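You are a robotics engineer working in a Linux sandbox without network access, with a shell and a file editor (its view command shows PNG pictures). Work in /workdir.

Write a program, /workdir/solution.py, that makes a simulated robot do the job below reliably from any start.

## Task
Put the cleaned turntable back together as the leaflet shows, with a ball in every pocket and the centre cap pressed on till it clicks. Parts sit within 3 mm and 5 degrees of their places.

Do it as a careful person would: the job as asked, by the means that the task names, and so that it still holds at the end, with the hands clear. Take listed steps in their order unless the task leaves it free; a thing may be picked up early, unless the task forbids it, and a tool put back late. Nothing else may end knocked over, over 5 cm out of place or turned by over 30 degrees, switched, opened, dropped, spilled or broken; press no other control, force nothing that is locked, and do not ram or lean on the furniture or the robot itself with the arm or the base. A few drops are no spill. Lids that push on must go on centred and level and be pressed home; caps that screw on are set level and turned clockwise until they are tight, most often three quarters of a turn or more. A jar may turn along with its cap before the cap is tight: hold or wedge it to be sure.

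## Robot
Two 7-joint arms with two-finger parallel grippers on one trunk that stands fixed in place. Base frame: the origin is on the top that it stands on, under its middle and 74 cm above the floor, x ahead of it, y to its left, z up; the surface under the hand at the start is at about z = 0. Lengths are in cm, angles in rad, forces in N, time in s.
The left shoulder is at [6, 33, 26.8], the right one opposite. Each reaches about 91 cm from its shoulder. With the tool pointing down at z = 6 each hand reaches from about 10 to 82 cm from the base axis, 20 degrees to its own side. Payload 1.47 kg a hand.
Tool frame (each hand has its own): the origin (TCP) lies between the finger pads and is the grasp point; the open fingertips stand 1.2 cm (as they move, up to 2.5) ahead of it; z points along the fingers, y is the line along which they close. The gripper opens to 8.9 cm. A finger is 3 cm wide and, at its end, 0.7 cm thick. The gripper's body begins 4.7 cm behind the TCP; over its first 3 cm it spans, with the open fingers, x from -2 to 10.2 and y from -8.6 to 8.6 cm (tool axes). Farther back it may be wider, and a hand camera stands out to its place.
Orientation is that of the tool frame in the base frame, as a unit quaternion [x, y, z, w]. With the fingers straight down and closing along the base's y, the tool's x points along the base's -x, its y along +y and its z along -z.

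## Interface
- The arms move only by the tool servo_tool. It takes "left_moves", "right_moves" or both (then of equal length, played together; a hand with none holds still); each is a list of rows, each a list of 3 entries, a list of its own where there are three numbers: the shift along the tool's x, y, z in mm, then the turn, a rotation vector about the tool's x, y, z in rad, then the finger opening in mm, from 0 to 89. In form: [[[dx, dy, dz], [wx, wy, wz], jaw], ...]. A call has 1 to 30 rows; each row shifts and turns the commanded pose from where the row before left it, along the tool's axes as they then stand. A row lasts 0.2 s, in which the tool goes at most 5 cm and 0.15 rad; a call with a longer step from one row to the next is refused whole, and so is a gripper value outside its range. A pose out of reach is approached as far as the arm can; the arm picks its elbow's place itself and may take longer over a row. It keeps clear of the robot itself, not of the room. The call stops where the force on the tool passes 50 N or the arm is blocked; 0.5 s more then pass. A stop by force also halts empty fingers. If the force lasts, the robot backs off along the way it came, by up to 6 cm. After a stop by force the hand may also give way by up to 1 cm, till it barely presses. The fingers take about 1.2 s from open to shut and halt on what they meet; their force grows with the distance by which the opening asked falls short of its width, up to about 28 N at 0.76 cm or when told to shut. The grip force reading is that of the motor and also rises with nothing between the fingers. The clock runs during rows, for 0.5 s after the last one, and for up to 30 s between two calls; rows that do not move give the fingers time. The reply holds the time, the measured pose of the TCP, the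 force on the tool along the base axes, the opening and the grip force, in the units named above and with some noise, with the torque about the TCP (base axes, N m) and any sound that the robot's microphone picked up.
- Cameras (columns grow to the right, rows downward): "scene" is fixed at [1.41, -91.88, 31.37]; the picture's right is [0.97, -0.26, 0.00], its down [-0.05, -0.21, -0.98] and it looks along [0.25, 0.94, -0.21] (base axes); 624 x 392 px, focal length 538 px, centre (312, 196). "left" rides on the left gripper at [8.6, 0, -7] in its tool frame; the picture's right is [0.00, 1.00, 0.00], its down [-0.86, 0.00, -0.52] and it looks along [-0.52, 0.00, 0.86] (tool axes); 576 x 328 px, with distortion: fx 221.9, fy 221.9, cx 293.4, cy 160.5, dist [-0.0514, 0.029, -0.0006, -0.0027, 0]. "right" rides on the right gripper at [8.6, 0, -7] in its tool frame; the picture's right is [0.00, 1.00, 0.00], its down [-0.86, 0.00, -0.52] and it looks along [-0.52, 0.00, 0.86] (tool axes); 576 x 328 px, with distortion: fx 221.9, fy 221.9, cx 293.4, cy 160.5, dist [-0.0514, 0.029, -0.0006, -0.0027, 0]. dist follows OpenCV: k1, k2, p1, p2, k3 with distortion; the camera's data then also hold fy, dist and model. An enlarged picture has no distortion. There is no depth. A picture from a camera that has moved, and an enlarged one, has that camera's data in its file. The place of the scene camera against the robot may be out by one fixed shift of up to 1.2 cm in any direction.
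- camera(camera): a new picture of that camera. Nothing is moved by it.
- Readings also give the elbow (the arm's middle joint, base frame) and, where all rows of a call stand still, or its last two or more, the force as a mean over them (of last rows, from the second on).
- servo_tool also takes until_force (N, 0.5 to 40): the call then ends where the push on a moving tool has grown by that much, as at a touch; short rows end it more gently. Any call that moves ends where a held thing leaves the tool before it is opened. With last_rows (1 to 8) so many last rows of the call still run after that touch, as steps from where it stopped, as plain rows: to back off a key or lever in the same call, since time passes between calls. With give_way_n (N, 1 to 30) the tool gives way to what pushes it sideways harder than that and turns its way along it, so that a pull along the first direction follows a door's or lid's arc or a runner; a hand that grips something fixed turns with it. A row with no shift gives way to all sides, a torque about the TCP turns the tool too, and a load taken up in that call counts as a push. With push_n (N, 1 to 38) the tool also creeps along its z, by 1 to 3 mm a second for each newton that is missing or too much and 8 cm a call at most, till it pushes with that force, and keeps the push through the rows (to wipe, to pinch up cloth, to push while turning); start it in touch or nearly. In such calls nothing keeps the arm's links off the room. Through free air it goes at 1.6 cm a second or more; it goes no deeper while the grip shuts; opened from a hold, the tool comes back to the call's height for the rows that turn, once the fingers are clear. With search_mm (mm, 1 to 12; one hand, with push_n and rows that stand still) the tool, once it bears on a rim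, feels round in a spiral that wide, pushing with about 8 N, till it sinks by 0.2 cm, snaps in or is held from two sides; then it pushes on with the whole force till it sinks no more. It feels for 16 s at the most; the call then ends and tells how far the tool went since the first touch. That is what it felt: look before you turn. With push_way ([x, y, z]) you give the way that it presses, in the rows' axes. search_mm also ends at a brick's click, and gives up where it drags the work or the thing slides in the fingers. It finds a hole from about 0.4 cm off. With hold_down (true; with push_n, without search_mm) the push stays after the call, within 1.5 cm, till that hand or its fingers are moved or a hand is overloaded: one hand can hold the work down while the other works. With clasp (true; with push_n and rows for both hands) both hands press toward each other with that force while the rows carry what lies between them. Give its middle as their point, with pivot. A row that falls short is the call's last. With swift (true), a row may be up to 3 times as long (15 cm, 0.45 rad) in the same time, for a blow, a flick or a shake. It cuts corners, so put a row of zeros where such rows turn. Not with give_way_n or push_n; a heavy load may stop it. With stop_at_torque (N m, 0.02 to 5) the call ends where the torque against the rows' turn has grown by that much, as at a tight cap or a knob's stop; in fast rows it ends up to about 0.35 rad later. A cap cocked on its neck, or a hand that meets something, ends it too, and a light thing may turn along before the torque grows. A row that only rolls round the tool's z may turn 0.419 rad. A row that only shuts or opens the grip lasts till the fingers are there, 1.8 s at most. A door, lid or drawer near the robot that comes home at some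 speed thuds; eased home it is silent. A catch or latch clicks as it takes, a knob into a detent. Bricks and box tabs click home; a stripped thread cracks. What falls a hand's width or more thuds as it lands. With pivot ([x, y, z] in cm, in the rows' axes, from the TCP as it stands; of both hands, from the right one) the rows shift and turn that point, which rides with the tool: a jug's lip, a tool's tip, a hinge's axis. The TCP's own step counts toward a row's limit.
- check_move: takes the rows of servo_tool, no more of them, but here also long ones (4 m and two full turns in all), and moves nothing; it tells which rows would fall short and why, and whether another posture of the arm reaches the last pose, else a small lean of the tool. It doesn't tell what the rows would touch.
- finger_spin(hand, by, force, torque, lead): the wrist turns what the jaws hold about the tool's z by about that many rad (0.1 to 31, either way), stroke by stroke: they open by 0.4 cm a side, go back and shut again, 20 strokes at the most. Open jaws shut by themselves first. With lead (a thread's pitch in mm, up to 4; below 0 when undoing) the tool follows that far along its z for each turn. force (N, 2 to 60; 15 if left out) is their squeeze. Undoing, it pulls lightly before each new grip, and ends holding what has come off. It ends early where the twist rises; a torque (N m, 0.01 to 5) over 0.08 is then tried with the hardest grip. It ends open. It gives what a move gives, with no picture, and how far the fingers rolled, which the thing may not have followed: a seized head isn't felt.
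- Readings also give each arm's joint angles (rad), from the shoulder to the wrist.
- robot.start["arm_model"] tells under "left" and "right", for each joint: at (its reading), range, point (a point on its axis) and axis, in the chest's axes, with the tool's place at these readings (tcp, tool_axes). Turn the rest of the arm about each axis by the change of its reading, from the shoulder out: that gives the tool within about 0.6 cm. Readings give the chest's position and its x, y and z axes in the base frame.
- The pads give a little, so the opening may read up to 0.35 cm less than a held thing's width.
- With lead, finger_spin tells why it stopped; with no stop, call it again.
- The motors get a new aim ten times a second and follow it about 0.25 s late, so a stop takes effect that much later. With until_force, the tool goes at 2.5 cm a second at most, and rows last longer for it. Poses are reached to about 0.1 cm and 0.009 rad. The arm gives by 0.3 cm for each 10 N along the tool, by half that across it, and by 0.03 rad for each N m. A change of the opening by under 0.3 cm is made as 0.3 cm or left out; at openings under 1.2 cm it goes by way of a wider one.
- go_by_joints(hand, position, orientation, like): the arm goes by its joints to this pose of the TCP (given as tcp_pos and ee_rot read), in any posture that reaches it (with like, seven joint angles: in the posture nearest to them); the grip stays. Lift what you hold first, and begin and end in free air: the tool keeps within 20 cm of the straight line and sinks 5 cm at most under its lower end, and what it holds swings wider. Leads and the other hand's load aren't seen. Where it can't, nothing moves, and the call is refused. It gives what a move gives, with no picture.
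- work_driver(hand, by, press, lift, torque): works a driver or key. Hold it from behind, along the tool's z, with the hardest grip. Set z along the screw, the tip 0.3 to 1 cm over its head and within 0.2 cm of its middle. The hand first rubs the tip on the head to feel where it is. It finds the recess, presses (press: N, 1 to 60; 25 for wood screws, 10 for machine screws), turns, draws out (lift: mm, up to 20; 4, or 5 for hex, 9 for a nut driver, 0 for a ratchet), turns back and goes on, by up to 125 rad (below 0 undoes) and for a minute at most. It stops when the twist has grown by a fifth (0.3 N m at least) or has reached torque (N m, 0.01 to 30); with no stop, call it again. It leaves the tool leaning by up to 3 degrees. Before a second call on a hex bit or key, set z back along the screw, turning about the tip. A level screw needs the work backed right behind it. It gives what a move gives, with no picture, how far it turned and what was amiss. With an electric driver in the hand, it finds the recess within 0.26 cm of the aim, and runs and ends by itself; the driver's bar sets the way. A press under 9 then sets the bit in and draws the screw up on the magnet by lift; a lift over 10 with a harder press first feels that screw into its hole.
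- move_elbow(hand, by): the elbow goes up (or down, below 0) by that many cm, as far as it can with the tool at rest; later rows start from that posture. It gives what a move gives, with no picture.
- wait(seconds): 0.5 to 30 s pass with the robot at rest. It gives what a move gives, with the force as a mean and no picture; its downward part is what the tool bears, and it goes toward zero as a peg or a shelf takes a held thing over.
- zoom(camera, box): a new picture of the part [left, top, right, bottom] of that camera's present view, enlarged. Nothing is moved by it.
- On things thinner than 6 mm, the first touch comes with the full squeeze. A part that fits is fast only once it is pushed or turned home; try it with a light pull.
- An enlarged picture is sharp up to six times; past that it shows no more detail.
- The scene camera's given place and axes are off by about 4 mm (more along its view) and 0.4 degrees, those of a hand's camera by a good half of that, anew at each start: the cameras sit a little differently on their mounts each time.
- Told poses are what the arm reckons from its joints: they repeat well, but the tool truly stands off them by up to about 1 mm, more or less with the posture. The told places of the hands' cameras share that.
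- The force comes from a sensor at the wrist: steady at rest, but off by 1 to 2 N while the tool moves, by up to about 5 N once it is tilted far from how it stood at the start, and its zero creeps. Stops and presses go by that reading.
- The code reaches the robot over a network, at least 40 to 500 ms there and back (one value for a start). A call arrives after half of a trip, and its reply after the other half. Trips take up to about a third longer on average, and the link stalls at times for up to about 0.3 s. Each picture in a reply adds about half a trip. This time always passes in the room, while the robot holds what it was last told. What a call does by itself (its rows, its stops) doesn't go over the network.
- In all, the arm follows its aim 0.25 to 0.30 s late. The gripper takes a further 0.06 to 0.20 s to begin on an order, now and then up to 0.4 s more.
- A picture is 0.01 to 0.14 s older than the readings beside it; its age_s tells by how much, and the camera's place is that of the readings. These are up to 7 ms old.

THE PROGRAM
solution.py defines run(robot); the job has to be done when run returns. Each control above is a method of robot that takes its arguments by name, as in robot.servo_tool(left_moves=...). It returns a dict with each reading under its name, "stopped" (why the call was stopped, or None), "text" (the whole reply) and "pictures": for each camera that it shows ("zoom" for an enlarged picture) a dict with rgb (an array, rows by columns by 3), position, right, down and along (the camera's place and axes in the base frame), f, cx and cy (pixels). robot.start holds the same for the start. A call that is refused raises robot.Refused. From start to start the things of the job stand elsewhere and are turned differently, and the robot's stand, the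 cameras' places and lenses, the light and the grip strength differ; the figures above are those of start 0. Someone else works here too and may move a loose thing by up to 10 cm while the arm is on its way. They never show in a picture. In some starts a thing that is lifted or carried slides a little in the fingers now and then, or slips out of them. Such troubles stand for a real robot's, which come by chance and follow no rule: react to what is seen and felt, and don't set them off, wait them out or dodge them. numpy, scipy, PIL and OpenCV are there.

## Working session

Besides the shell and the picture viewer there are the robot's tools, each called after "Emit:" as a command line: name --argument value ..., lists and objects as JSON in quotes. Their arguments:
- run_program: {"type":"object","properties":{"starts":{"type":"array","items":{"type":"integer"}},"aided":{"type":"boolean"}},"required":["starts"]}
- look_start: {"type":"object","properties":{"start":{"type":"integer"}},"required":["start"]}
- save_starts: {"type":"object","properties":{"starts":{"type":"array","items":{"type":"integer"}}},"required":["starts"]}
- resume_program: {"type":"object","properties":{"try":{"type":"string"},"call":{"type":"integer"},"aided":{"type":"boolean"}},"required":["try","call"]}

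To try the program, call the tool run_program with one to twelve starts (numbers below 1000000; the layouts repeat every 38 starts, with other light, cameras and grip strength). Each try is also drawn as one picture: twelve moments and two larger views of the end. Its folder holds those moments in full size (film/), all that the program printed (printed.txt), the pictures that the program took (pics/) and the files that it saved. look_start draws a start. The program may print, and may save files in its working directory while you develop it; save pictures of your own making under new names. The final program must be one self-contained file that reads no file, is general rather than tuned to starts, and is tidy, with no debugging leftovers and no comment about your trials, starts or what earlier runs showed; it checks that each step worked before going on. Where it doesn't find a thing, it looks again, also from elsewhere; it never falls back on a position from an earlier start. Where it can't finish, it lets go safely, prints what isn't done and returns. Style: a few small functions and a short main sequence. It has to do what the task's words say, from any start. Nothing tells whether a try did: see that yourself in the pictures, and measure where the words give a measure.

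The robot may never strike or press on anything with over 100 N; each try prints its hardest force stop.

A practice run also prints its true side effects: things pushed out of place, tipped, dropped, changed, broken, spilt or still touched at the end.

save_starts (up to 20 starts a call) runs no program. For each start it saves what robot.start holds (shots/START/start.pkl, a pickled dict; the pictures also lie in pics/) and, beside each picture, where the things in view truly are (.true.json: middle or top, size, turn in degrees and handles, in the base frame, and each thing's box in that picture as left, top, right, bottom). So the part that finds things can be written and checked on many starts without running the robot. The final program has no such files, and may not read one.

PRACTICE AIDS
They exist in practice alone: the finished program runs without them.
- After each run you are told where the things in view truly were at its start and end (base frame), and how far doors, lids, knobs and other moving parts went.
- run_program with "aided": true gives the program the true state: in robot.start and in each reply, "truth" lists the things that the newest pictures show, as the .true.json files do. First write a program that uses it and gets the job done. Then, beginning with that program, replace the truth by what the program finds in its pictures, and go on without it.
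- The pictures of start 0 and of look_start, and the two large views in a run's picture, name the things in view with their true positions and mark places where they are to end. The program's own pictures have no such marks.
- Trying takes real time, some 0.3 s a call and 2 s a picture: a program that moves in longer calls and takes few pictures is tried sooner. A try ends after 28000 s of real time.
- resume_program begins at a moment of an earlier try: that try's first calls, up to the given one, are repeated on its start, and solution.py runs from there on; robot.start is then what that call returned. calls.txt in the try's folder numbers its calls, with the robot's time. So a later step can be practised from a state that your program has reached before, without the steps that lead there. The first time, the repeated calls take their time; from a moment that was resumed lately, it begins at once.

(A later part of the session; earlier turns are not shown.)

```bash
cd /workdir/dev && cat s3.py && cat hooks.py && cat mk.sh
```

```text
# ---------------------------------------------------------------------------------- getting ready

def get_ready(bench):
    """Brings both arms into a roomy posture, finds the parts and calibrates the hand cameras."""
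    for arm in bench.arms:
        arm.shift(UP * (36 - arm.pos[2]))
    for arm in sorted(bench.arms, key=lambda arm: -arm.pos[1] * np.sign(arm.base[1])):
        arm.settle_posture(*parking(arm))
        arm.parked = True
    while bench.axis is None:
        if bench.surveys == 3:
            raise Trouble("the foot is not to be seen")
        bench.survey()
    for arm in bench.arms[::-1]:
        calibrate(bench, arm)
    bench.note()


def calibrate(bench, arm):
    """Finds how the camera sits on the hand from views of the bare foot."""
    bench.make_way(arm)
    views, spots = [], []
    for height, twist, aside in ((25, -1.3, 0), (16, -1.3, 4), (16, 0, 0), (16, 1.3, -4), (25, 1.3, 0)):
        rot = facing(arm.bearing(bench.axis) + twist)
        bench.travel(arm, bench.axis + UP * height + rot[:, 1] * aside, rot)
        view = arm.look(bench.axis + UP * FOOT.height, 7.5)
        spot = recognise(view, FOOT.rims, bench.axis, 1.5)
        if spot is not None:
            views.append(view)
            spots.append(spot)
    if len(views) < 4:
        raise Trouble("the foot is not clearly seen from close by")
    arm.fix = mount_error(views, spots)


# ---------------------------------------------------------------------------------- taking and leaving

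def check_hold(arm):
    if arm.part and not arm.holds():
        raise Trouble(f"the {arm.part.name} is not in the fingers")


def approach(bench, ways, **how):
    """Of the ways (cost, arm, poses), starts the cheapest that is in reach; returns its arm and poses."""
    for _, arm, poses in sorted(ways, key=lambda way: way[0])[:90]:
        if arm.part is None:
            bench.make_way(arm)
        path = bench.route(arm, (arm.pos, arm.rot), poses[0], arm.outline())
        if arm.can_follow(path + poses[1:]):
            there = arm.follow(path, **how)
            check_hold(arm)
            if not there:
                raise Trouble(f"the {arm.side} arm was stopped on its way")
            return arm, poses
    raise Trouble("there is no way for a hand to get where it is needed")


def effort(arm, pos, rot):
    """A cost for going to a pose: strain there, twist on the way, and a change of arms."""
    twist = arm.polar(pos, rot)[3] - arm.polar(arm.pos, arm.rot)[3]
    return arm.strain(pos, rot) + abs(twist) / 4 + arm.parked


def grip_point(part, spot, rot):
    """Where the TCP goes to take a part. A tilted hand takes it near the pads' lower corner."""
    lean = rot[2, 0]
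    tip = spot + UP * (part.tip + abs(lean) / 4) + rot[:, 0] * np.clip(lean * 4.5, -0.9, 0.9)
    return tip - rot[:, 2] * tip_reach(part.grip)


def hover_over(bench, part, spot):
    """Brings the best placed hand over a loose part, turned to keep clear of all else."""
    crowding, hand = bench.crowding(but=spot), hand_points(part.grip + 1.4)
    ways = []
    for arm, twist, tilt in itertools.product(bench.arms, TWISTS, (0, 0.2, -0.2, 0.4, -0.4)):
        rot = facing(arm.bearing(spot) + twist, tilt)
        pos = grip_point(part, spot, rot)
        cost = crowding(pos + hand @ rot.T) + arm.strain(pos, rot) + 6 * abs(tilt) + 0.3 * arm.parked
        ways.append((cost, arm, [(pos + UP * 6, rot), (pos, rot)]))
    return approach(bench, ways, jaw=part.grip + 1.4)[0]


def look_closely(bench, arm, part, spot):
    """The exact spot of a loose part that the hand is over."""
    seen = arm.locate(part, spot, 1.5)
    if seen is None:
        bench.misses.append((part, spot))
        raise Trouble(f"the {part.name} is not where it was seen")
    return seen


def pick(bench, part, spot):
    """Takes a part off the table from above; returns the arm that holds it."""
    arm = hover_over(bench, part, spot)
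    seen = look_closely(bench, arm, part, spot)
    goal = grip_point(part, seen, arm.rot)
    arm.follow([(goal + UP * 5, arm.rot)])
    if arm.feel(goal - arm.pos, 5) > 0.3:
        raise Trouble(f"the fingers met something on their way round the {part.name}")
    arm.set_jaw(0)
    arm.note_load(part, seen)
    arm.offset[1] = 0
    check_hold(arm)
    bench.forget(spot)
    arm.shift(UP * 2.5, step=1)
    check_hold(arm)
    return arm


def spun(arm, spot):
    """The orientations at a spot that differ from the present one only by a turn about the upright."""
    yaw = arm.bearing(arm.pos) + arm.polar(arm.pos, arm.rot)[3]
    return [turned(UP * (arm.bearing(spot) + twist - yaw)) @ arm.rot for twist in TWISTS]


def release(arm):
    arm.set_jaw(arm.part.grip + 0.8)
    arm.part = None
    arm.shift(UP * 1.5, step=0.8)


def set_down(bench, arm):
    """Stands the held part on a free patch of table, well away from the turntable."""
    part, grid = arm.part, bench.grid[::8, ::8]
    room = ndimage.distance_transform_edt(bench.heights() < 0)[::8, ::8] * bench.STEP - part.radius
    handy = (room > 3) & (apart(grid, bench.axis) > 20) & (abs(grid[..., 0] - 33) < 16) & (abs(grid[..., 1]) < 50)
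    crowding, outline, ways = bench.crowding(), arm.outline(), []
    for spot in grid[handy]:
        for rot in spun(arm, spot)[::5]:
            pos, _ = arm.carrying_to(spot, rot)
            cost = crowding(pos + outline @ rot.T) + effort(arm, pos, rot) + apart(pos, arm.pos) / 20
            ways.append((cost, arm, [(pos + UP * 2, rot), (pos, rot)]))
    approach(bench, ways, step=3)
    arm.feel(-UP * 2, 4)
    bench.loose.insert(0, (part, arm.load_spot() * [1, 1, 0]))
    release(arm)


# ---------------------------------------------------------------------------------- on the foot

def viewpoint(bench, rot, height):
    """The pose from which the camera looks down on the turntable."""
    return bench.axis + UP * height - rot[:, 0] * [4, 4, 0], rot


def level_ways(bench, arms, poses_for):
    """Ways for a level hand over the turntable; poses_for gives their poses from the orientation."""
    ways = []
    for arm, twist in itertools.product(arms, TWISTS):
        poses = poses_for(facing(arm.bearing(bench.axis) + twist))
        ways.append((effort(arm, *poses[-1]), arm, poses))
    return ways


def inspect(bench):
    """Brings an empty hand's camera over the turntable; returns its arm."""
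    return approach(bench, level_ways(bench, bench.arms, lambda rot: [viewpoint(bench, rot, 18)]), jaw=7)[0]


def find_axis(bench, arm):
    """Measures anew where the turntable stands, by the part of it that shows best."""
    part = {BUSH: FOOT, BALL: CAGE, RACE: SPINDLE}.get(bench.mounted[-1], bench.mounted[-1])
    spot = arm.locate(part, bench.axis + UP * part.seat, 1.2)
    if spot is None:
        raise Trouble("the turntable is not where it was seen")
    bench.axis = spot * [1, 1, 0]


def measure_load(arm, watcher):
    """Measures how the held part sits in the fingers."""
    part, guess = arm.part, arm.load_spot()
    view = watcher.look(guess + UP * part.mark.far, part.mark.radius + 1.5)
    seen = recognise(view, [part.mark], guess, 0.9)
    if seen is not None:
        arm.note_load(part, seen)


def slide_on(bench, arm):
    """Lets the held part down the axis, feeling round for the way in if it is stopped too soon."""
    part = arm.part
    entry, enough, goal = WAY_DOWN[part]
    arm.follow([arm.carrying_to(bench.axis + UP * height, arm.rot) for height in (arm.load_spot()[2], entry + 0.4)],
               step=1)
    arm.feel(UP * (goal - 0.1 - arm.load_spot()[2]), 5, step=0.15)
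    if arm.holds() and arm.load_spot()[2] > enough:
        arm.push(9, search_mm=5)
    check_hold(arm)
    if arm.load_spot()[2] > enough:
        raise Trouble(f"the {part.name} does not go on")


def put_on(bench, part, spot):
    """Fetches a part and slides it onto the spindle."""
    arm = pick(bench, part, spot)
    ways = []
    for rot in spun(arm, bench.axis):
        poses = [arm.carrying_to(place, rot) for place in (viewpoint(bench, rot, 12.8)[0], bench.axis + UP * part.seat)]
        ways.append((effort(arm, *poses[-1]), arm, poses))
    approach(bench, ways, step=3)
    find_axis(bench, arm)
    measure_load(arm, arm)
    slide_on(bench, arm)
    release(arm)


def press_home(bench, part):
    """Presses on a part with the fingertips, as hard as is needed, till it is felt to be home."""
    home, jaw = part.seat + part.face, 0 if part is CAP else 3.9

    def poses_for(rot):
        return [(bench.axis + UP * (height + tip_reach(jaw)), rot) for height in (13, home)]

    arm, _ = approach(bench, level_ways(bench, bench.arms, poses_for), jaw=jaw)
    arm.set_jaw(jaw)
    arm.feel(UP * (home - 0.1 - arm.tip_height()), 4, step=0.3)
    force, rock = 8, 0.0
    for _ in range(14):
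        before = arm.tip_height()
        arm.push(force, rock, **({"pivot": [0, 0, 2.4]} if rock else {"give_way_n": 2}))
        error = arm.tip_height() - home
        if error < -0.25 or error < 0.18 and (part is not CAP or bench.heard("snap")):
            break
        if before - arm.tip_height() < 0.3:
            force, rock = min(38, force + 6), 0.05 * (force == 38 and not rock)
    arm.shift(UP * 2, step=1)
    if abs(error) > 0.25:
        raise Trouble(f"the {part.name} is not felt at its seat")


def empty_pockets(bench, arm):
    """The spots of the cage's pockets that have no ball."""
    find_axis(bench, arm)
    middle = bench.axis + UP * CAGE.seat
    view = arm.look(middle, 6)
    way = spokes(160)
    yellow = view.sample(view.image @ YELLOW, (middle + way * POCKET_CIRCLE + UP * 0.3)[None])[0]
    wave = (way[:, 0] + 1j * way[:, 1]) ** POCKETS
    phase = np.angle(np.nansum((np.nanmean(yellow) - yellow) * wave)) / POCKETS
    return [spot for spot in middle + spokes(POCKETS, phase) * POCKET_CIRCLE if not has_ball(view, spot)]


def put_ball(bench, _, spot):
    """Fetches a ball and lets it down into an empty pocket, with the fingers clear of its neighbours."""
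    arm = pick(bench, BALL, spot)
    approach(bench, level_ways(bench, [arm], lambda rot: [viewpoint(bench, rot, 17)]), step=3)
    ways = []
    for pocket, flip, tilt in itertools.product(empty_pockets(bench, arm), (0, np.pi), (0, 0.2, -0.2)):
        rot = facing(np.arctan2(*(pocket - bench.axis)[1::-1]) + flip, tilt)
        poses = [arm.carrying_to(pocket + UP * height, rot) for height in (2.5, 0.15 + abs(tilt))]
        ways.append((effort(arm, *poses[1]) + 8 * abs(tilt), arm, poses))
    _, (_, (pos, _)) = approach(bench, ways, step=3)
    left = arm.feel(pos - arm.pos, 4, step=0.2)
    check_hold(arm)
    if left > 0.4:
        raise Trouble("the ball does not go into its pocket")
    release(arm)


# ---------------------------------------------------------------------------------- the platter

def rim_grip(spot, heading, side, tipped, dip, width, depth):
    """The pose with the lower finger that far under the rim of the platter, tipped on its hub."""
    ahead = spokes(1, heading)[0]
    rot = facing(heading - side * np.pi / 2, 0, side * (np.pi / 2 - dip))
    rim = spot + ahead * (3.5 - 13.5 * np.cos(tipped) + 2 * np.sin(tipped))
    rim = rim + UP * (13.5 * np.sin(tipped) + 2 * np.cos(tipped) - 0.1)
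    normal = ahead * np.sin(dip) + UP * np.cos(dip)
    return rim + rot[:, 2] * (depth - tip_reach(width)) + normal * width / 2, rot


def rim_poses(spot, heading, side):
    """Over the rim, before it, under it, with the rim raised, and with the platter lifted level."""
    under, rot = rim_grip(spot, heading, side, 0, 0.385, 8.9, 2.1)
    before = under - spokes(1, heading)[0] * 3
    raised = rim_grip(spot, heading, side, 0.26, 0.26, 1.6, 3.5)
    level = rim_grip(spot + UP * 6.5, heading, side, 0, 0, 1.0, 3.5)
    return [(before + UP * 5, rot), (before, rot), (under, rot), raised, level]


def rim_ways(bench, spot, seen):
    """Ways to come at the platter's rim, each with the route on from there to its seat."""
    crowding, hand = bench.crowding(but=spot), hand_points(8.9)
    grips = []
    for arm, side, heading in itertools.product(bench.arms, (1, -1), np.arange(24) * np.pi / 12):
        poses = rim_poses(seen, heading, side)
        cost = sum(crowding(pos + hand @ rot.T) for pos, rot in poses[1:3]) + arm.strain(*poses[2])
        for last in np.arange(12) * np.pi / 6:
            end = rim_grip(bench.axis + UP * 12.5, last, side, 0, 0, 1.0, 3.5)
            turn = abs(arm.polar(*end)[3] - arm.polar(*poses[2])[3])
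            grips.append((cost + arm.strain(*end) + turn / 3, arm, poses, end))
    for cost, arm, poses, end in sorted(grips, key=lambda grip: grip[0])[:90]:
        pos, rot = poses[-1]
        outline = np.vstack([hand_points(1.0), (seen + UP * 6.5 + part_points(PLATTER) - pos) @ rot])
        yield cost, arm, poses + bench.route(arm, poses[-1], end, outline) + [(end[0] - UP * 4.6, end[1])]


def pick_platter(bench, spot):
    """Slides a finger under the platter's rim and pinches it; returns the arm."""
    ways = []
    for arm, twist in itertools.product(bench.arms, TWISTS):
        rot = facing(arm.bearing(spot) + twist)
        pose = spot + UP * 22 + rot[:, 0] * 2, rot
        ways.append((effort(arm, *pose), arm, [pose]))
    seen = look_closely(bench, approach(bench, ways, jaw=8.9)[0], PLATTER, spot)
    arm, poses = approach(bench, rim_ways(bench, spot, seen), jaw=8.9)
    _, before, under, raised, level = arm.way_back = poses[:5]
    for pos, _ in (before, under):
        if arm.feel(pos - arm.pos, 6) > 0.4:
            raise Trouble("the finger met something on its way under the platter")
    arm.follow([raised], jaw=1.6, step=0.3, turn=0.01)
    arm.set_jaw(0)
    arm.part, arm.offset = PLATTER, (seen + UP * 8 - level[0]) @ level[1]
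    check_hold(arm)
    bench.forget(spot)
    arm.follow([level], step=0.6, turn=0.04)
    check_hold(arm)
    return arm


def put_back_platter(bench, arm):
    over, before, under, raised, level = arm.way_back
    approach(bench, [(0, arm, [level])], step=3, turn=0.08)
    arm.follow([raised], step=0.4, turn=0.03)
    arm.part = None
    arm.set_jaw(1.6)
    arm.follow([under], jaw=8.9, step=0.3, turn=0.01)
    arm.follow([before, over], step=1)


def put_platter(bench, _, spot):
    """One hand brings the platter by its rim while the other watches from above."""
    arm = pick_platter(bench, spot)
    watcher = next(other for other in bench.arms if other is not arm)
    rot = facing(watcher.bearing(bench.axis) + np.copysign(2.3, -watcher.base[1]))
    if not bench.travel(watcher, bench.axis + UP * 29 - rot[:, 0], rot, jaw=8.9):
        raise Trouble("the other hand does not get over the turntable")
    find_axis(bench, watcher)
    ways = []
    for rot in spun(arm, bench.axis):
        poses = [arm.carrying_to(bench.axis + UP * height, rot) for height in (12.5, PLATTER.seat)]
        ways.append((effort(arm, *poses[-1]), arm, poses))
    approach(bench, ways, step=3, turn=0.08)
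    measure_load(arm, watcher)
    slide_on(bench, arm)
    arm.set_jaw(3)
    arm.part = None
    arm.shift(-arm.rot[:, 2] * 6, step=1.5)


# ---------------------------------------------------------------------------------- the job

def check_seat(bench, part):
    """Makes sure that the part is home, and notes it as mounted."""
    if part is BALL:
        count = POCKETS - len(empty_pockets(bench, inspect(bench)))
        before, bench.mounted = bench.mounted.count(BALL), [FOOT, BUSH, CAGE] + [BALL] * count
        if count <= before:
            raise Trouble("no more pockets are filled than before")
        return
    if part in (BUSH, CAP):
        mark = SPINDLE if part is BUSH else CAP
        if inspect(bench).locate(mark, bench.axis + UP * mark.seat, 0.8) is None:
            raise Trouble(f"the {part.name} is not seen on the spindle")
    if part is not BUSH:
        press_home(bench, part)
    if part is CAP and not bench.heard("snap"):
        raise Trouble("the cap did not click")
    bench.mounted.append(part)


def mount(bench, part):
    """Mounts one such part. One that is not on the table may have got onto the turntable already."""
    cap = bench.find(CAP)
    if part is PLATTER and cap is not None and apart(cap, bench.axis) < PLATTER.radius + 5:
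        set_down(bench, pick(bench, CAP, cap))
    spot = bench.find(part)
    if spot is not None:
        {BALL: put_ball, PLATTER: put_platter}.get(part, put_on)(bench, part, spot)
    check_seat(bench, part)


def let_go(bench):
    """Puts down what the hands hold and parks them."""
    for arm in sorted(bench.arms, key=Arm.holds):
        if arm.holds():
            (put_back_platter if arm.part is PLATTER else set_down)(bench, arm)
        elif arm.part:
            arm.part = None
            arm.set_jaw(min(8.9, arm.width + 1))
        bench.park(arm)


def persist(bench, step, *args):
    """Tries a step till it works; after a trouble it frees the hands and looks over the table anew."""
    for tries_left in range(5, -1, -1):
        try:
            return step(bench, *args)
        except Trouble as trouble:
            if not tries_left:
                raise
            print(f"Once more, as {trouble}.")
        let_go(bench)
        bench.survey()


def run(robot):
    warnings.simplefilter("ignore", RuntimeWarning)
    bench = Bench(robot)
    try:
        get_ready(bench)
        for part in ORDER:
            while bench.lacks(part):
                persist(bench, mount, part)
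        print("The turntable is together, and its cap has clicked.")
    except (Trouble, robot.Refused) as trouble:
        print(f"Stopped, as {trouble}. Not mounted:", ", ".join(part.name for part in ORDER if bench.lacks(part)))
    let_go(bench)


# ======================= development hooks (not part of the final program) =======================
import pickle, sys, traceback, time as _time
np.set_printoptions(precision=2, suppress=True, linewidth=200)
_log = open("log.txt", "w", buffering=1)
_NAME = {FOOT:'turntable foot',BUSH:'brass bush',CAGE:'ball cage',BALL:'steel ball',RACE:'top race',PLATTER:'turntable platter',CAP:'centre cap'}
_S = dict(n=0, truth=None, pic=0, last=None, t=0)
_KNOWN = {'stopped','text','time_s','pictures','truth','chest position','chest axes'}
def L(*a): print(*a, file=_log)
def _who():
    f = sys._getframe(2); out = []
    while f and f.f_code.co_name not in ('run', '_run'):
        out.append(f.f_code.co_name); f = f.f_back
    return '<'.join(n for n in out if n not in ('servo', 'call', '<lambda>', 'persist', 'locate', 'look', 'follow'))[:60]
class _Proxy:
    def __init__(s, r): s._r = r; s.start = r.start; s.Refused = r.Refused
    def __getattr__(s, name):
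        def call(**k):
            _S['n'] += 1
            try: r = getattr(s._r, name)(**k)
            except s.Refused as e: L(_S['n'], name, 'REFUSED', e, _who()); raise
            if r.get('truth'): _S['truth'] = r['truth']
            if name in ('camera', 'zoom'):
                _S['pic'] += 1; p = list(r['pictures'].values())[0]; _S['last'] = (p, k['camera'])
                L(_S['n'], name, k['camera'], 'pic', _S['pic'], _who())
            elif name == 'check_move':
                if 'short' in r['text']: L(_S['n'], 'check', r['text'][:150])
            else:
                h = k.get('hand') or ('left' if 'left_moves' in k else 'right'); _S['t'] = r['time_s']; _S['state'] = {a: b for a, b in r.items() if a not in ('pictures', 'truth')}
                extra = {a: b for a, b in r.items() if a not in _KNOWN and not a.startswith(('left', 'right', 'stop'))}
                L(_S['n'], f"t={r['time_s']}", h[0], r[h+'_tcp_pos'], 'F', r[h+'_wrist_force'], 'w', r[h+'_width'], 'g', r[h+'_grip_force'], _who(),
                  *(['M', r[h+'_moment'], 'q', r[h+'_joint angles']] if '_platter' in _who() else []), (r['stopped'] or '').replace('the force on the tool changed by as much as was asked','TOUCH').split('; the commanded')[0], extra or '')
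            return r
        return call
def _true(part, spot):
    T = [t for t in (_S['truth'] or []) if t['name'] == _NAME.get(part, 'turntable foot')]
    if not T: return ''
    t = min(T, key=lambda t: apart(np.array(t['centre']), spot))
    return f"TRUE d={(np.array(t['centre']) - spot)[:2]} z={t['foot_top_z'][0]} tilt={t['tilt']}"
def _keep(view, tag, **more):
    p, h = _S['last']; name = f"v{_S['pic']:03d}_{tag}"
    pickle.dump(dict({a: b for a, b in p.items() if a != 'rgb'}, jpg=cv2.imencode('.png', p['rgb'])[1], origin=view.origin, axes=view.axes, blank=np.packbits(np.isnan(view.image[..., 0])), truth=_S['truth'], state=_S.get('state'), hand=h, **more), open(name + '.pkl', 'wb'))
    return name
_recognise, _fit_rim = recognise, fit_rim
def fit_rim(view, rim, spot):
    _S['fit'] = _fit_rim(view, rim, spot); return _S['fit']
_likeness = likeness
def likeness(views, part, grid, *a):
    _S['score'] = _likeness(views, part, grid, *a); return _S['score']
def recognise(view, rims, guess, slack):
    out = _recognise(view, rims, guess, slack); spot, radius, share = _S['fit']
    part = next(p for p in (FOOT, BUSH, CAGE, BALL, RACE, PLATTER, CAP, SPINDLE) if any(rims[0] is r for r in p.rims + [p.mark]))
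    name = _keep(view, part.name.split()[-1], guess=guess, slack=slack, part=part.name)
    L('   SEE' if out is not None else '   MISS', part.name, spot, 'off', (spot - guess)[:2], f"dr={radius - rims[0].radius:.3f} q={share:.2f} s={_S['score'].max():.2f}", _true(part, spot), 'z0', round(guess[2], 2))
    im = _S['last'][0]['rgb'][..., ::-1].copy(); im[np.isnan(view.image[..., 0])] //= 2
    for u in view.pixels(spot + spokes(40) * radius + UP * rims[0].far): cv2.circle(im, tuple(int(v) for v in u), 1, (0, 255, 0) if out is not None else (0, 0, 255), -1)
    cv2.imwrite(name + '.jpg', im)
    return out
_has_ball = has_ball
def has_ball(view, spot):
    if _S.get('kept') != _S['pic']:
        _S['kept'] = _S['pic']; _S['spots'] = []; cv2.imwrite(f"v{_S['pic']:03d}_pockets.jpg", _S['last'][0]['rgb'][..., ::-1])
    out = _has_ball(view, spot); _S['spots'].append((spot, out))
    if len(_S['spots']) == 8: _keep(view, 'pockets', spots=_S['spots']); L('   POCKETS', ''.join('o' if b else '.' for _, b in _S['spots']))
    return out
_note = Bench.note
def _note2(s):
    _note(s); pickle.dump([dict(told=v.told, origin=v.origin, axes=v.axes, focal=v.focal, middle=v.middle, lens=v.lens, png=cv2.imencode('.png', np.nan_to_num(np.exp(v.image) - 7.5).astype(np.uint8))[1], blank=np.packbits(np.isnan(v.image[..., 0]))) for _, v in s.views], open(f'survey{s.surveys}.pkl', 'wb')); L('   SURVEY', s.axis, [(p.name.split()[-1], tuple(map(float, v[:2]))) for p, v in s.loose])
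    cv2.imwrite(f"map{s.surveys}.jpg", cv2.applyColorMap((np.maximum(s.heights(), -2) * 8 + 16).astype(np.uint8), cv2.COLORMAP_JET)[::-1, ::-1])
Bench.note = _note2
_mount_error = mount_error
def mount_error(*a):
    x = _mount_error(*a); L('   FIX', x[:3], np.degrees(x[3:])); return x
_print = print
def print(*a, **k):
    if 'file' not in k: _print('   PRINT', *a, file=_log)
    _print(*a, **k)
_run = run
def run(robot):
    try: _run(_Proxy(robot))
    except BaseException: L(traceback.format_exc()); print(traceback.format_exc()[-200:])
    L('END', _S['t'], 'calls', _S['n'], 'pics', _S['pic'])
#!/bin/bash
cd /workdir/dev
if [ "$1" = final ]; then cat s1.py s2.py s3.py > ../solution.py; else cat s1.py s2.py s3.py hooks.py $@ > ../solution.py; fi
python3 -m py_compile ../solution.py && wc -l ../solution.py
```

Emit:
run_program --starts '[0,2,5,9,14,17]' --aided true

```text
start 0: the program ran to its end; ended at 830 s after 419 calls; force stops 0; side effects: none; picture: runs/022_start0/film.png
truly, at the start (base frame, cm): brass bush middle [13.5, -14.4, 1.9], turned -151.0 degrees; ball cage middle [25.7, -36.4, 0.7], turned 119.0 degrees; steel ball middle [36.5, -23.6, 0.8], turned -98.0 degrees; steel ball middle [50.3, -30.9, 0.8], turned -175.0 degrees; steel ball middle [45.9, -20.1, 0.8], turned 18.0 degrees; steel ball middle [49.2, -6.8, 0.8], turned 15.0 degrees; steel ball middle [49.1, -25.2, 0.8], turned 95.0 degrees; steel ball middle [32.8, -25.4, 0.8], turned -85.0 degrees; steel ball middle [48.7, -16.3, 0.8], turned -133.0 degrees; steel ball middle [20.5, -9.4, 0.8], turned 110.0 degrees; top race middle [43.7, 5.3, 0.9], turned -107.0 degrees; turntable platter middle [22.9, 10.5, 1.5], turned 14.0 degrees; centre cap middle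 [19.0, -19.9, 0.6], turned 165.0 degrees; ball holder middle [42.1, -38.5, 0.7], turned -90.0 degrees; leaflet middle [63.5, -13.0, 13.3], turned -90.0 degrees; turntable foot middle [33.6, -13.0, 5.3], turned -90.0 degrees
truly, at the end (base frame, cm): ball cage middle [33.7, -12.9, 6.7], turned 163.0 degrees; steel ball middle [30.0, -15.1, 6.8], turned -162.0 degrees; steel ball middle [32.5, -17.0, 6.8], turned -84.0 degrees; steel ball middle [35.7, -16.7, 6.8], turned -62.0 degrees; top race middle [33.7, -13.0, 8.5], turned -127.0 degrees; turntable platter middle [33.6, -13.0, 9.4], turned -10.0 degrees; centre cap middle [33.6, -13.0, 10.4], turned 79.0 degrees; heart topper middle [36.8, 53.3, 5.4], turned -90.0 degrees; cake candle middle [31.6, 53.3, 5.0], turned -90.0 degrees; cake candle middle [31.6, 58.5, 5.0], turned -90.0 degrees; cake candle middle [36.8, 58.5, 5.0], turned -90.0 degrees; sugar rose middle [26.4, 53.3, 2.7], turned -90.0 degrees; cake candle middle [36.8, 63.7, 5.0], turned -90.0 degrees; sugar rose middle [26.4, 58.5, 2.7], turned -90.0 degrees; sugar rose middle [31.6, 63.7, 2.7], turned -90.0 degrees; decoration block middle [31.6, 58.5, 1.5], turned -90.0 degrees
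Once more, as the centre cap does not go on.
The turntable is together, and its cap has clicked.

start 2: the program ran to its end; ended at 187 s after 79 calls; force stops 2, the hardest at 76 N; side effects: tt cage is still touched; picture: runs/022_start2/film.png
truly, at the start (base frame, cm): brass bush middle [40.1, 19.2, 1.9], turned -141.0 degrees; ball cage middle [19.6, -20.7, 0.7], turned 179.0 degrees; steel ball middle [52.8, -26.1, 0.8], turned -116.0 degrees; steel ball middle [41.5, 1.1, 0.8], turned -93.0 degrees; steel ball middle [59.3, -16.5, 0.8], turned 28.0 degrees; steel ball middle [41.5, -26.8, 0.8], turned 66.0 degrees; steel ball middle [10.8, 6.6, 0.8], turned -133.0 degrees; steel ball middle [38.8, 6.6, 0.8], turned 22.0 degrees; steel ball middle [45.8, -15.8, 0.8], turned 6.0 degrees; steel ball middle [58.3, -20.4, 0.8], turned 160.0 degrees; top race middle [37.0, 27.8, 0.9], turned -95.0 degrees; turntable platter middle [32.6, 49.4, 1.5], turned 16.0 degrees; centre cap middle [27.6, -9.4, 0.6], turned 85.0 degrees; turntable foot middle [28.6, 12.0, 5.3], turned -90.0 degrees; leaflet middle [57.4, 12.2, 13.3], turned -88.0 degrees; ball holder middle [37.1, -13.5, 0.7], turned -90.0 degrees
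truly, at the end (base frame, cm): brass bush middle [18.5, -15.5, 8.0], turned 165.0 degrees; ball cage middle [18.5, -15.5, 6.9], turned 179.0 degrees; steel ball middle [52.8, -26.1, 0.8], turned -116.0 degrees; steel ball middle [41.5, 1.1, 0.8], turned -93.0 degrees; steel ball middle [59.3, -16.5, 0.8], turned 28.0 degrees; steel ball middle [41.5, -26.8, 0.8], turned 66.0 degrees; steel ball middle [10.8, 6.6, 0.8], turned -133.0 degrees; steel ball middle [38.8, 6.6, 0.8], turned 22.0 degrees; steel ball middle [45.8, -15.8, 0.8], turned 6.0 degrees; steel ball middle [58.3, -20.4, 0.8], turned 160.0 degrees; top race middle [37.0, 27.8, 0.9], turned -95.0 degrees; turntable platter middle [32.6, 49.4, 1.5], turned 16.0 degrees; centre cap middle [28.7, -16.7, 0.6], turned 137.0 degrees; turntable foot middle [18.5, -15.5, 5.3], turned -121.0 degrees; ball holder middle [37.5, -14.0, 0.7], turned -91.0 degrees; chocolate brownie middle [25.6, -65.0, 1.1], turned -96.0 degrees
Once more, as the cage does not go on.
Stopped, as the left arm was stopped on its way. Not mounted: cage, ball, top race, platter, centre cap
)
    ~~~~~~~~^^^^^^^^^^^^^^^^^^^^^
  File "solution.py", line 631, in approach
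    raise Trouble(f"the {arm.side} arm was stopped on its way")
<run_path>.Trouble: the left arm was stopped on its way

start 5: the program ran to its end; ended at 1004 s after 462 calls; force stops 0; side effects: none; picture: runs/022_start5/film.png
truly, at the start (base frame, cm): brass bush middle [16.2, 6.0, 1.9], turned -97.0 degrees; ball cage middle [25.1, -26.5, 0.7], turned 175.0 degrees; steel ball middle [18.8, 10.6, 0.8], turned 72.0 degrees; steel ball middle [24.6, -13.2, 0.8], turned -159.0 degrees; steel ball middle [50.2, -29.7, 0.8], turned 63.0 degrees; steel ball middle [30.7, -14.1, 0.8], turned 87.0 degrees; steel ball middle [47.0, -7.3, 0.8], turned 62.0 degrees; steel ball middle [41.7, -31.1, 0.8], turned 110.0 degrees; steel ball middle [28.5, -4.8, 0.8], turned 144.0 degrees; steel ball middle [35.0, -6.2, 0.8], turned -68.0 degrees; top race middle [34.0, 22.2, 0.9], turned -92.0 degrees; turntable platter middle [30.0, 42.3, 1.5], turned 175.0 degrees; centre cap middle [24.4, -8.5, 0.6], turned 90.0 degrees; turntable foot middle [33.6, 7.0, 5.3], turned -90.0 degrees; ball holder middle [42.1, -18.5, 0.7], turned -90.0 degrees; leaflet middle [62.5, 10.1, 13.3], turned -91.0 degrees
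truly, at the end (base frame, cm): brass bush middle [33.5, 7.0, 7.9], turned -70.0 degrees; ball cage middle [33.5, 6.9, 6.7], turned -160.0 degrees; steel ball middle [31.6, 3.1, 6.8], turned 177.0 degrees; steel ball middle [34.9, 2.9, 6.8], turned 126.0 degrees; top race middle [33.5, 7.0, 8.5], turned -157.0 degrees; turntable platter middle [45.5, 9.2, 3.9], turned 132.0 degrees; centre cap middle [24.4, -8.5, 0.6], turned 90.0 degrees; heart topper middle [36.8, 73.3, 5.4], turned -90.0 degrees; cake candle middle [31.6, 73.3, 5.0], turned -90.0 degrees; sugar rose middle [26.4, 73.3, 2.7], turned -90.0 degrees; chocolate brownie middle [30.6, -70.0, 1.1], turned -96.0 degrees; cake candle middle [31.6, 78.5, 5.0], turned -90.0 degrees; cake candle middle [36.8, 78.5, 5.0], turned -90.0 degrees; sugar rose middle [26.4, 78.5, 2.7], turned -90.0 degrees; decoration block middle [31.6, 78.5, 1.5], turned -90.0 degrees; cake candle middle [36.8, 83.7, 5.0], turned -90.0 degrees
Once more, as the cage does not go on.
Once more, as the platter is not in the fingers.
Once more, as the platter is not felt at its seat.
Once more, as the platter is not felt at its seat.
Once more, as the platter is not felt at its seat.
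Once more, as the platter is not felt at its seat.
Stopped, as the platter is not felt at its seat. Not mounted: platter, centre cap

start 9: the program ran to its end; ended at 592 s after 404 calls; force stops 0; side effects: none; picture: runs/022_start9/film.png
truly, at the start (base frame, cm): brass bush middle [34.2, -6.1, 1.9], turned -129.0 degrees; ball cage middle [10.1, -16.9, 0.7], turned 84.0 degrees; steel ball middle [27.6, -8.9, 0.8], turned 100.0 degrees; steel ball middle [45.0, -1.9, 0.8], turned 149.0 degrees; steel ball middle [17.2, 9.0, 0.8], turned 75.0 degrees; steel ball middle [31.3, -31.0, 0.8], turned -178.0 degrees; steel ball middle [45.0, 3.8, 0.8], turned -34.0 degrees; steel ball middle [61.2, -19.4, 0.8], turned 77.0 degrees; steel ball middle [21.8, -25.8, 0.8], turned 10.0 degrees; steel ball middle [49.8, -8.4, 0.8], turned -101.0 degrees; top race middle [41.9, 22.1, 0.9], turned -93.0 degrees; turntable platter middle [42.0, 42.9, 1.5], turned 100.0 degrees; centre cap middle [11.7, 4.9, 0.6], turned -25.0 degrees; turntable foot middle [33.6, 7.0, 5.3], turned -90.0 degrees; ball holder middle [42.1, -18.5, 0.7], turned -90.0 degrees; leaflet middle [63.5, 7.0, 13.3], turned -90.0 degrees
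truly, at the end (base frame, cm): ball cage middle [33.6, 6.9, 6.8], turned 128.0 degrees; steel ball middle [33.0, 2.8, 6.8], turned 126.0 degrees; steel ball middle [37.9, 6.3, 6.8], turned 7.0 degrees; steel ball middle [36.1, 3.6, 6.8], turned -47.0 degrees; top race middle [33.6, 6.9, 8.5], turned -118.0 degrees; turntable platter middle [33.6, 7.0, 9.4], turned 43.0 degrees; centre cap middle [33.6, 7.0, 10.4], turned 11.0 degrees; heart topper middle [36.8, 73.3, 5.4], turned -90.0 degrees; cake candle middle [31.6, 73.3, 5.0], turned -90.0 degrees; sugar rose middle [26.4, 73.3, 2.7], turned -90.0 degrees; chocolate brownie middle [30.6, -70.0, 1.1], turned -96.0 degrees; cake candle middle [31.6, 78.5, 5.0], turned -90.0 degrees; cake candle middle [36.8, 78.5, 5.0], turned -90.0 degrees; sugar rose middle [26.4, 78.5, 2.7], turned -90.0 degrees; decoration block middle [31.6, 78.5, 1.5], turned -90.0 degrees; cake candle middle [36.8, 83.7, 5.0], turned -90.0 degrees
The turntable is together, and its cap has clicked.

start 14: the program ran to its end; ended at 500 s after 300 calls; force stops 0; side effects: tt platter is still touched; picture: runs/022_start14/film.png
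truly, at the start (base frame, cm): ball cage middle [23.9, -21.1, 0.7], turned 1.0 degrees; steel ball middle [32.9, -20.8, 0.8], turned -119.0 degrees; steel ball middle [45.5, -12.9, 0.8], turned 167.0 degrees; steel ball middle [31.1, -34.0, 0.8], turned -105.0 degrees; steel ball middle [44.6, -43.2, 0.8], turned 176.0 degrees; steel ball middle [22.3, -12.0, 0.8], turned 74.0 degrees; steel ball middle [46.2, -5.3, 0.8], turned -146.0 degrees; steel ball middle [52.4, -26.8, 0.8], turned 15.0 degrees; steel ball middle [50.5, -10.0, 0.8], turned -120.0 degrees; top race middle [37.3, 13.5, 0.9], turned -96.0 degrees; turntable platter middle [46.5, 35.5, 1.5], turned 105.0 degrees; centre cap middle [15.0, 0.9, 0.6], turned -113.0 degrees; leaflet middle [63.5, -3.0, 13.3], turned -90.0 degrees; turntable foot middle [33.6, -3.0, 5.3], turned -90.0 degrees; ball holder middle [42.1, -28.5, 0.7], turned -90.0 degrees
truly, at the end (base frame, cm): brass bush middle [33.6, -3.0, 7.9], turned 120.0 degrees; ball cage middle [33.7, -3.0, 6.7], turned 21.0 degrees; steel ball middle [32.0, -6.7, 6.8], turned 61.0 degrees; steel ball middle [35.2, -6.8, 6.8], turned 174.0 degrees; top race middle [33.6, -2.9, 8.5], turned -117.0 degrees; turntable platter middle [47.7, 36.2, 7.4], turned 105.0 degrees; centre cap middle [15.0, 0.9, 0.6], turned -113.0 degrees; heart topper middle [36.8, 63.3, 5.4], turned -90.0 degrees; cake candle middle [31.6, 63.3, 5.0], turned -90.0 degrees; sugar rose middle [26.4, 63.3, 2.7], turned -90.0 degrees; cake candle middle [31.6, 68.5, 5.0], turned -90.0 degrees; cake candle middle [36.8, 68.5, 5.0], turned -90.0 degrees; turntable foot middle [33.6, -3.0, 5.3], turned -90.0 degrees; sugar rose middle [26.4, 68.5, 2.7], turned -90.0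 degrees; cake candle middle [36.8, 73.7, 5.0], turned -90.0 degrees; decoration block middle [31.6, 68.5, 1.5], turned -90.0 degrees
Once more, as the right arm was stopped on its way.
Stopped, as the right arm was stopped on its way. Not mounted: platter, centre cap
^^^^^^^^^^^^^^^^^^^^^^^^^^^^^^^^^^
  File "solution.py", line 631, in approach
    raise Trouble(f"the {arm.side} arm was stopped on its way")
<run_path>.Trouble: the right arm was stopped on its way

start 17: the program ran to its end; ended at 1057 s after 486 calls; force stops 1, the hardest at 53 N; side effects: none; picture: runs/022_start17/film.png
truly, at the start (base frame, cm): brass bush middle [49.7, 3.9, 1.9], turned -26.0 degrees; ball cage middle [27.8, -4.9, 0.7], turned -62.0 degrees; steel ball middle [24.9, -15.3, 0.8], turned -23.0 degrees; steel ball middle [50.5, -6.5, 0.8], turned -156.0 degrees; steel ball middle [50.8, -2.4, 0.8], turned -111.0 degrees; steel ball middle [8.2, 0.1, 0.8], turned -91.0 degrees; steel ball middle [18.9, 22.2, 0.8], turned 144.0 degrees; steel ball middle [21.2, -16.4, 0.8], turned -92.0 degrees; steel ball middle [38.7, -24.3, 0.8], turned 141.0 degrees; steel ball middle [47.7, 18.1, 0.8], turned -6.0 degrees; top race middle [46.1, 33.9, 0.9], turned -99.0 degrees; turntable platter middle [18.7, 54.1, 1.5], turned -53.0 degrees; centre cap middle [30.5, 29.9, 0.6], turned 84.0 degrees; ball holder middle [42.1, -8.5, 0.7], turned -90.0 degrees; turntable foot middle [33.6, 17.0, 5.3], turned -90.0 degrees; leaflet middle [63.5, 17.0, 13.3], turned -90.0 degrees
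truly, at the end (base frame, cm): brass bush middle [33.6, 17.0, 7.9], turned -23.0 degrees; ball cage middle [33.7, 16.9, 6.7], turned -32.0 degrees; steel ball middle [31.4, 13.5, 6.8], turned -106.0 degrees; steel ball middle [32.7, 21.0, 6.8], turned -16.0 degrees; steel ball middle [35.9, 20.4, 6.8], turned -36.0 degrees; steel ball middle [34.6, 13.0, 6.8], turned -148.0 degrees; top race middle [33.7, 17.0, 8.5], turned -144.0 degrees; turntable platter middle [35.4, 39.2, 2.3], turned -165.0 degrees; chocolate brownie middle [30.6, -60.0, 1.1], turned -96.0 degrees; heart topper middle [36.8, 83.3, 5.4], turned -90.0 degrees; cake candle middle [31.6, 83.3, 5.0], turned -90.0 degrees; sugar rose middle [26.4, 83.3, 2.7], turned -90.0 degrees; cake candle middle [31.6, 88.5, 5.0], turned -90.0 degrees
Once more, as the top race is not in the fingers.
Once more, as the platter is not in the fingers.
Once more, as the platter is not in the fingers.
Once more, as the platter is not in the fingers.
Once more, as the platter is not where it was seen.
Once more, as the platter is not in the fingers.
Stopped, as the platter is not in the fingers. Not mounted: platter, centre cap
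```

```bash
cd /workdir/runs/022_start2 && sed -n '30,200p' log.txt | cut -c1-220
```

```text
27 zoom right pic 11 calibrate<get_ready
   SEE foot [28.29 11.81  0.  ] off [-0.21 -0.19] dr=-0.081 q=1.00 s=0.65 TRUE d=[0.31 0.19] z=0.0 tilt=0 z0 0.0
28 t=76.5 r [25.88, 8.95, 15.98] F [0.3, -0.8, 0.5] w 8.89 g 0.0 travel<calibrate<get_ready  
29 zoom right pic 12 calibrate<get_ready
   SEE foot [28.65 11.71  0.  ] off [ 0.15 -0.29] dr=-0.074 q=0.97 s=0.58 TRUE d=[-0.05  0.29] z=0.0 tilt=0 z0 0.0
30 t=79.6 r [28.51, 11.99, 24.9] F [-0.3, -0.4, 0.0] w 8.89 g 0.1 travel<calibrate<get_ready  
31 zoom right pic 13 calibrate<get_ready
   SEE foot [28.75 11.72  0.  ] off [ 0.25 -0.28] dr=-0.049 q=1.00 s=0.64 TRUE d=[-0.15  0.28] z=0.0 tilt=0 z0 0.0
   FIX [ 0.07 -0.18 -0.44] [ 0.21  0.05 -0.04]
32 t=86.2 r [30.43, -53.57, 34.1] F [0.2, -0.3, 0.5] w 8.89 g 0.0 travel<park<make_way<calibrate<get_ready  
33 t=92.4 l [28.5, 11.96, 25.0] F [-0.2, 0.4, -0.3] w 8.89 g 0.0 travel<calibrate<get_ready  
34 zoom left pic 14 calibrate<get_ready
   SEE foot [28.54 12.18  0.  ] off [0.04 0.18] dr=0.013 q=1.00 s=0.72 TRUE d=[ 0.06 -0.18] z=0.0 tilt=0 z0 0.0
35 t=95.5 l [24.88, 13.88, 16.05] F [-0.1, 0.1, -0.3] w 8.89 g 0.0 travel<calibrate<get_ready  
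36 zoom left pic 15 calibrate<get_ready
   SEE foot [28.49 12.15  0.  ] off [-0.01  0.15] dr=0.004 q=1.00 s=0.68 TRUE d=[ 0.11 -0.15] z=0.0 tilt=0 z0 0.0
37 t=99.3 l [28.47, 11.94, 15.97] F [0.0, 0.0, -0.1] w 8.89 g 0.0 travel<calibrate<get_ready  
38 zoom left pic 16 calibrate<get_ready
   SEE foot [28.35 12.02  0.  ] off [-0.15  0.02] dr=0.006 q=1.00 s=0.71 TRUE d=[ 0.25 -0.02] z=0.0 tilt=0 z0 0.0
39 t=103.1 l [26.41, 15.42, 16.03] F [-0.3, 0.0, -0.2] w 8.89 g 0.1 travel<calibrate<get_ready  
40 zoom left pic 17 calibrate<get_ready
   SEE foot [28.42 11.85  0.  ] off [-0.08 -0.15] dr=0.001 q=1.00 s=0.69 TRUE d=[0.18 0.15] z=0.0 tilt=0 z0 0.0
41 t=106.0 l [28.5, 11.93, 24.98] F [-0.2, -0.1, 0.0] w 8.89 g 0.1 travel<calibrate<get_ready  
42 zoom left pic 18 calibrate<get_ready
   SEE foot [28.39 11.85  0.  ] off [-0.11 -0.15] dr=0.009 q=1.00 s=0.74 TRUE d=[0.21 0.15] z=0.0 tilt=0 z0 0.0
   FIX [-0.14 -0.04 -0.07] [ 0.22  0.18 -0.02]
   SURVEY [28.5 12.   0. ] [('cage', (19.5, -20.75)), ('platter', (32.5, 49.5)), ('race', (36.75, 27.75)), ('cap', (27.5, -9.5)), ('bush', (40.0, 19.25)), ('ball', (38.5, 6.5)), ('ball', (45.75, -15.75)), ('ball', (41.5,
44 t=116.4 l [39.98, 19.24, 10.56] F [-0.5, -0.4, -0.3] w 3.32 g 0.1 approach<hover_over<pick<put_on<mount  
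45 zoom left pic 19 look_closely<pick<put_on<mount
   SEE bush [40.01 19.12  0.  ] off [ 0.01 -0.13] dr=0.010 q=0.78 s=0.76 TRUE d=[0.09 0.08] z=0.0 tilt=0 z0 0.0
46 t=117.6 l [40.01, 19.14, 9.45] F [0.0, 0.1, -0.2] w 3.32 g 0.1 pick<put_on<mount  
47 t=120.9 l [40.01, 19.12, 4.53] F [-0.1, -0.2, 0.1] w 3.32 g 0.1 feel<pick<put_on<mount  
48 t=122.5 l [40.03, 19.11, 4.54] F [-0.2, -0.1, 0.1] w 1.87 g 28.0 set_jaw<pick<put_on<mount  
49 t=123.8 l [39.97, 19.14, 7.04] F [-0.2, -0.1, -0.9] w 1.87 g 28.0 shift<pick<put_on<mount  
51 t=126.9 l [27.36, 15.81, 17.37] F [-0.4, -0.2, -0.7] w 1.87 g 27.7 approach<put_on<mount  
52 zoom left pic 20 find_axis<put_on<mount
   SEE foot [28.51 11.97  0.  ] off [ 0.01 -0.03] dr=-0.002 q=1.00 s=0.71 TRUE d=[0.09 0.03] z=0.0 tilt=0 z0 0.0
53 zoom left pic 21 measure_load<put_on<mount
   SEE bush [27.25 15.7  12.83] off [-0.09 -0.14] dr=-0.004 q=0.92 s=0.57 TRUE d=[0.05 0.1 ] z=12.8 tilt=1 z0 12.83
54 t=129.4 l [28.63, 12.11, 15.47] F [-0.4, -0.1, -0.8] w 1.87 g 28.2 slide_on<put_on<mount  
55 t=132.9 l [28.62, 12.06, 13.5] F [-0.3, -1.8, -1.3] w 1.87 g 28.0 feel<slide_on<put_on<mount stopped in row 14 (left hand): TOUCH 
56 t=140.5 l [28.57, 11.97, 10.54] F [0.4, -0.3, 0.2] w 1.87 g 27.7 push<slide_on<put_on<mount stopped in row 23 (left hand): it sank and bears again, or is held from two sides {'the left tool went since the first touch'
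57 t=141.9 l [28.57, 11.97, 10.53] F [-0.1, -0.3, -0.3] w 2.68 g 0.1 set_jaw<release<put_on<mount  
58 t=143.0 l [28.59, 11.92, 12.1] F [-0.3, 0.2, -0.6] w 2.68 g 0.1 shift<release<put_on<mount  
60 t=145.8 l [27.32, 15.84, 17.98] F [-0.1, 0.1, -0.3] w 7.0 g 0.0 approach<inspect<check_seat<mount  
61 zoom left pic 22 check_seat<mount
   SEE spindle [28.52 11.99  0.  ] off [0.01 0.02] dr=0.005 q=0.91 s=0.71 TRUE d=[0.08 0.01] z=0.0 tilt=0 z0 0.0
63 t=150.7 l [19.5, -20.74, 8.99] F [-0.3, 0.1, 0.1] w 4.07 g 0.1 approach<hover_over<pick<put_on<mount  
64 zoom left pic 23 look_closely<pick<put_on<mount
   SEE cage [ 19.54 -20.69   0.  ] off [0.04 0.06] dr=0.030 q=1.00 s=0.68 TRUE d=[ 0.06 -0.01] z=0.0 tilt=0 z0 0.0
65 t=151.9 l [19.53, -20.65, 8.07] F [0.1, -0.3, -0.3] w 4.07 g 0.1 pick<put_on<mount  
66 t=155.2 l [19.49, -20.64, 3.09] F [0.1, 0.1, 0.0] w 4.07 g 0.1 feel<pick<put_on<mount  
67 t=156.7 l [19.49, -20.65, 3.11] F [0.1, 0.2, 0.6] w 2.68 g 28.2 set_jaw<pick<put_on<mount  
68 t=158.1 l [19.47, -20.69, 5.66] F [0.1, 0.1, -0.7] w 2.68 g 27.7 shift<pick<put_on<mount  
70 t=163.2 l [25.47, 14.74, 15.91] F [0.2, -0.1, -0.5] w 2.68 g 28.3 approach<put_on<mount  
71 zoom left pic 24 find_axis<put_on<mount
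   SEE foot [28.52 12.01  0.  ] off [0.01 0.04] dr=0.001 q=1.00 s=0.66 TRUE d=[ 0.08 -0.01] z=0.0 tilt=0 z0 0.0
72 zoom left pic 25 measure_load<put_on<mount
   SEE cage [25.88 14.27 12.8 ] off [ 0.39 -0.45] dr=-0.070 q=1.00 s=0.48 TRUE d=[-0.38  0.33] z=12.2 tilt=0 z0 12.8
73 t=165.9 l [28.19, 12.38, 13.52] F [3.7, -1.8, 0.6] w 2.68 g 27.8 slide_on<put_on<mount  
74 t=167.1 l [28.2, 12.39, 13.52] F [1.4, -1.8, -0.4] w 2.68 g 28.1 feel<slide_on<put_on<mount stopped in row 3 (left hand): TOUCH 
75 t=179.4 l [28.41, 12.09, 12.92] F [0.5, -0.1, 0.2] w 2.68 g 28.4 push<slide_on<put_on<mount stopped in row 23 (left hand): it sank and bears again, or is held from two sides {'the left tool went since the first touch'
   PRINT Once more, as the cage does not go on.
77 t=184.0 l [19.05, -15.93, 9.21] F [0.3, 4.0, 1.3] w 2.68 g 28.2 approach<set_down<let_go stopped in row 17 (left hand): the force on the tool passed its limit at 76 N (the readings are from after the stop) 
   PRINT Stopped, as the left arm was stopped on its way. Not mounted: cage, ball, top race, platter, centre cap
79 t=186.9 l [18.6, -16.25, 9.18] F [0.9, 4.5, 1.4] w 2.68 g 27.6 approach<set_down<let_go stopped in row 9 (left hand): the force on the tool passed its limit at 67 N (the readings are from after the stop) 
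Traceback (most recent call last):
  File "solution.py", line 1076, in run
    try: _run(_Proxy(robot))
         ~~~~^^^^^^^^^^^^^^^
  File "solution.py", line 995, in run
    let_go(bench)
    ~~~~~~^^^^^^^
  File "solution.py", line 964, in let_go
    (put_back_platter if arm.part is PLATTER else set_down)(bench, arm)
    ~~~~~~~~~~~~~~~~~~~~~~~~~~~~~~~~~~~~~~~~~~~~~~~~~~~~~~~^^^^^^^^^^^^
  File "solution.py", line 711, in set_down
    approach(bench, ways, step=3)
    ~~~~~~~~^^^^^^^^^^^^^^^^^^^^^
  File "solution.py", line 631, in approach
    raise Trouble(f"the {arm.side} arm was stopped on its way")
<run_path>.Trouble: the left arm was stopped on its way

   PRINT )
    ~~~~~~~~^^^^^^^^^^^^^^^^^^^^^
  File "solution.py", line 631, in approach
    raise Trouble(f"the {arm.side} arm was stopped on its way")
<run_path>.Trouble: the left arm was stopped on its way

END 186.9 calls 79 pics 25
```

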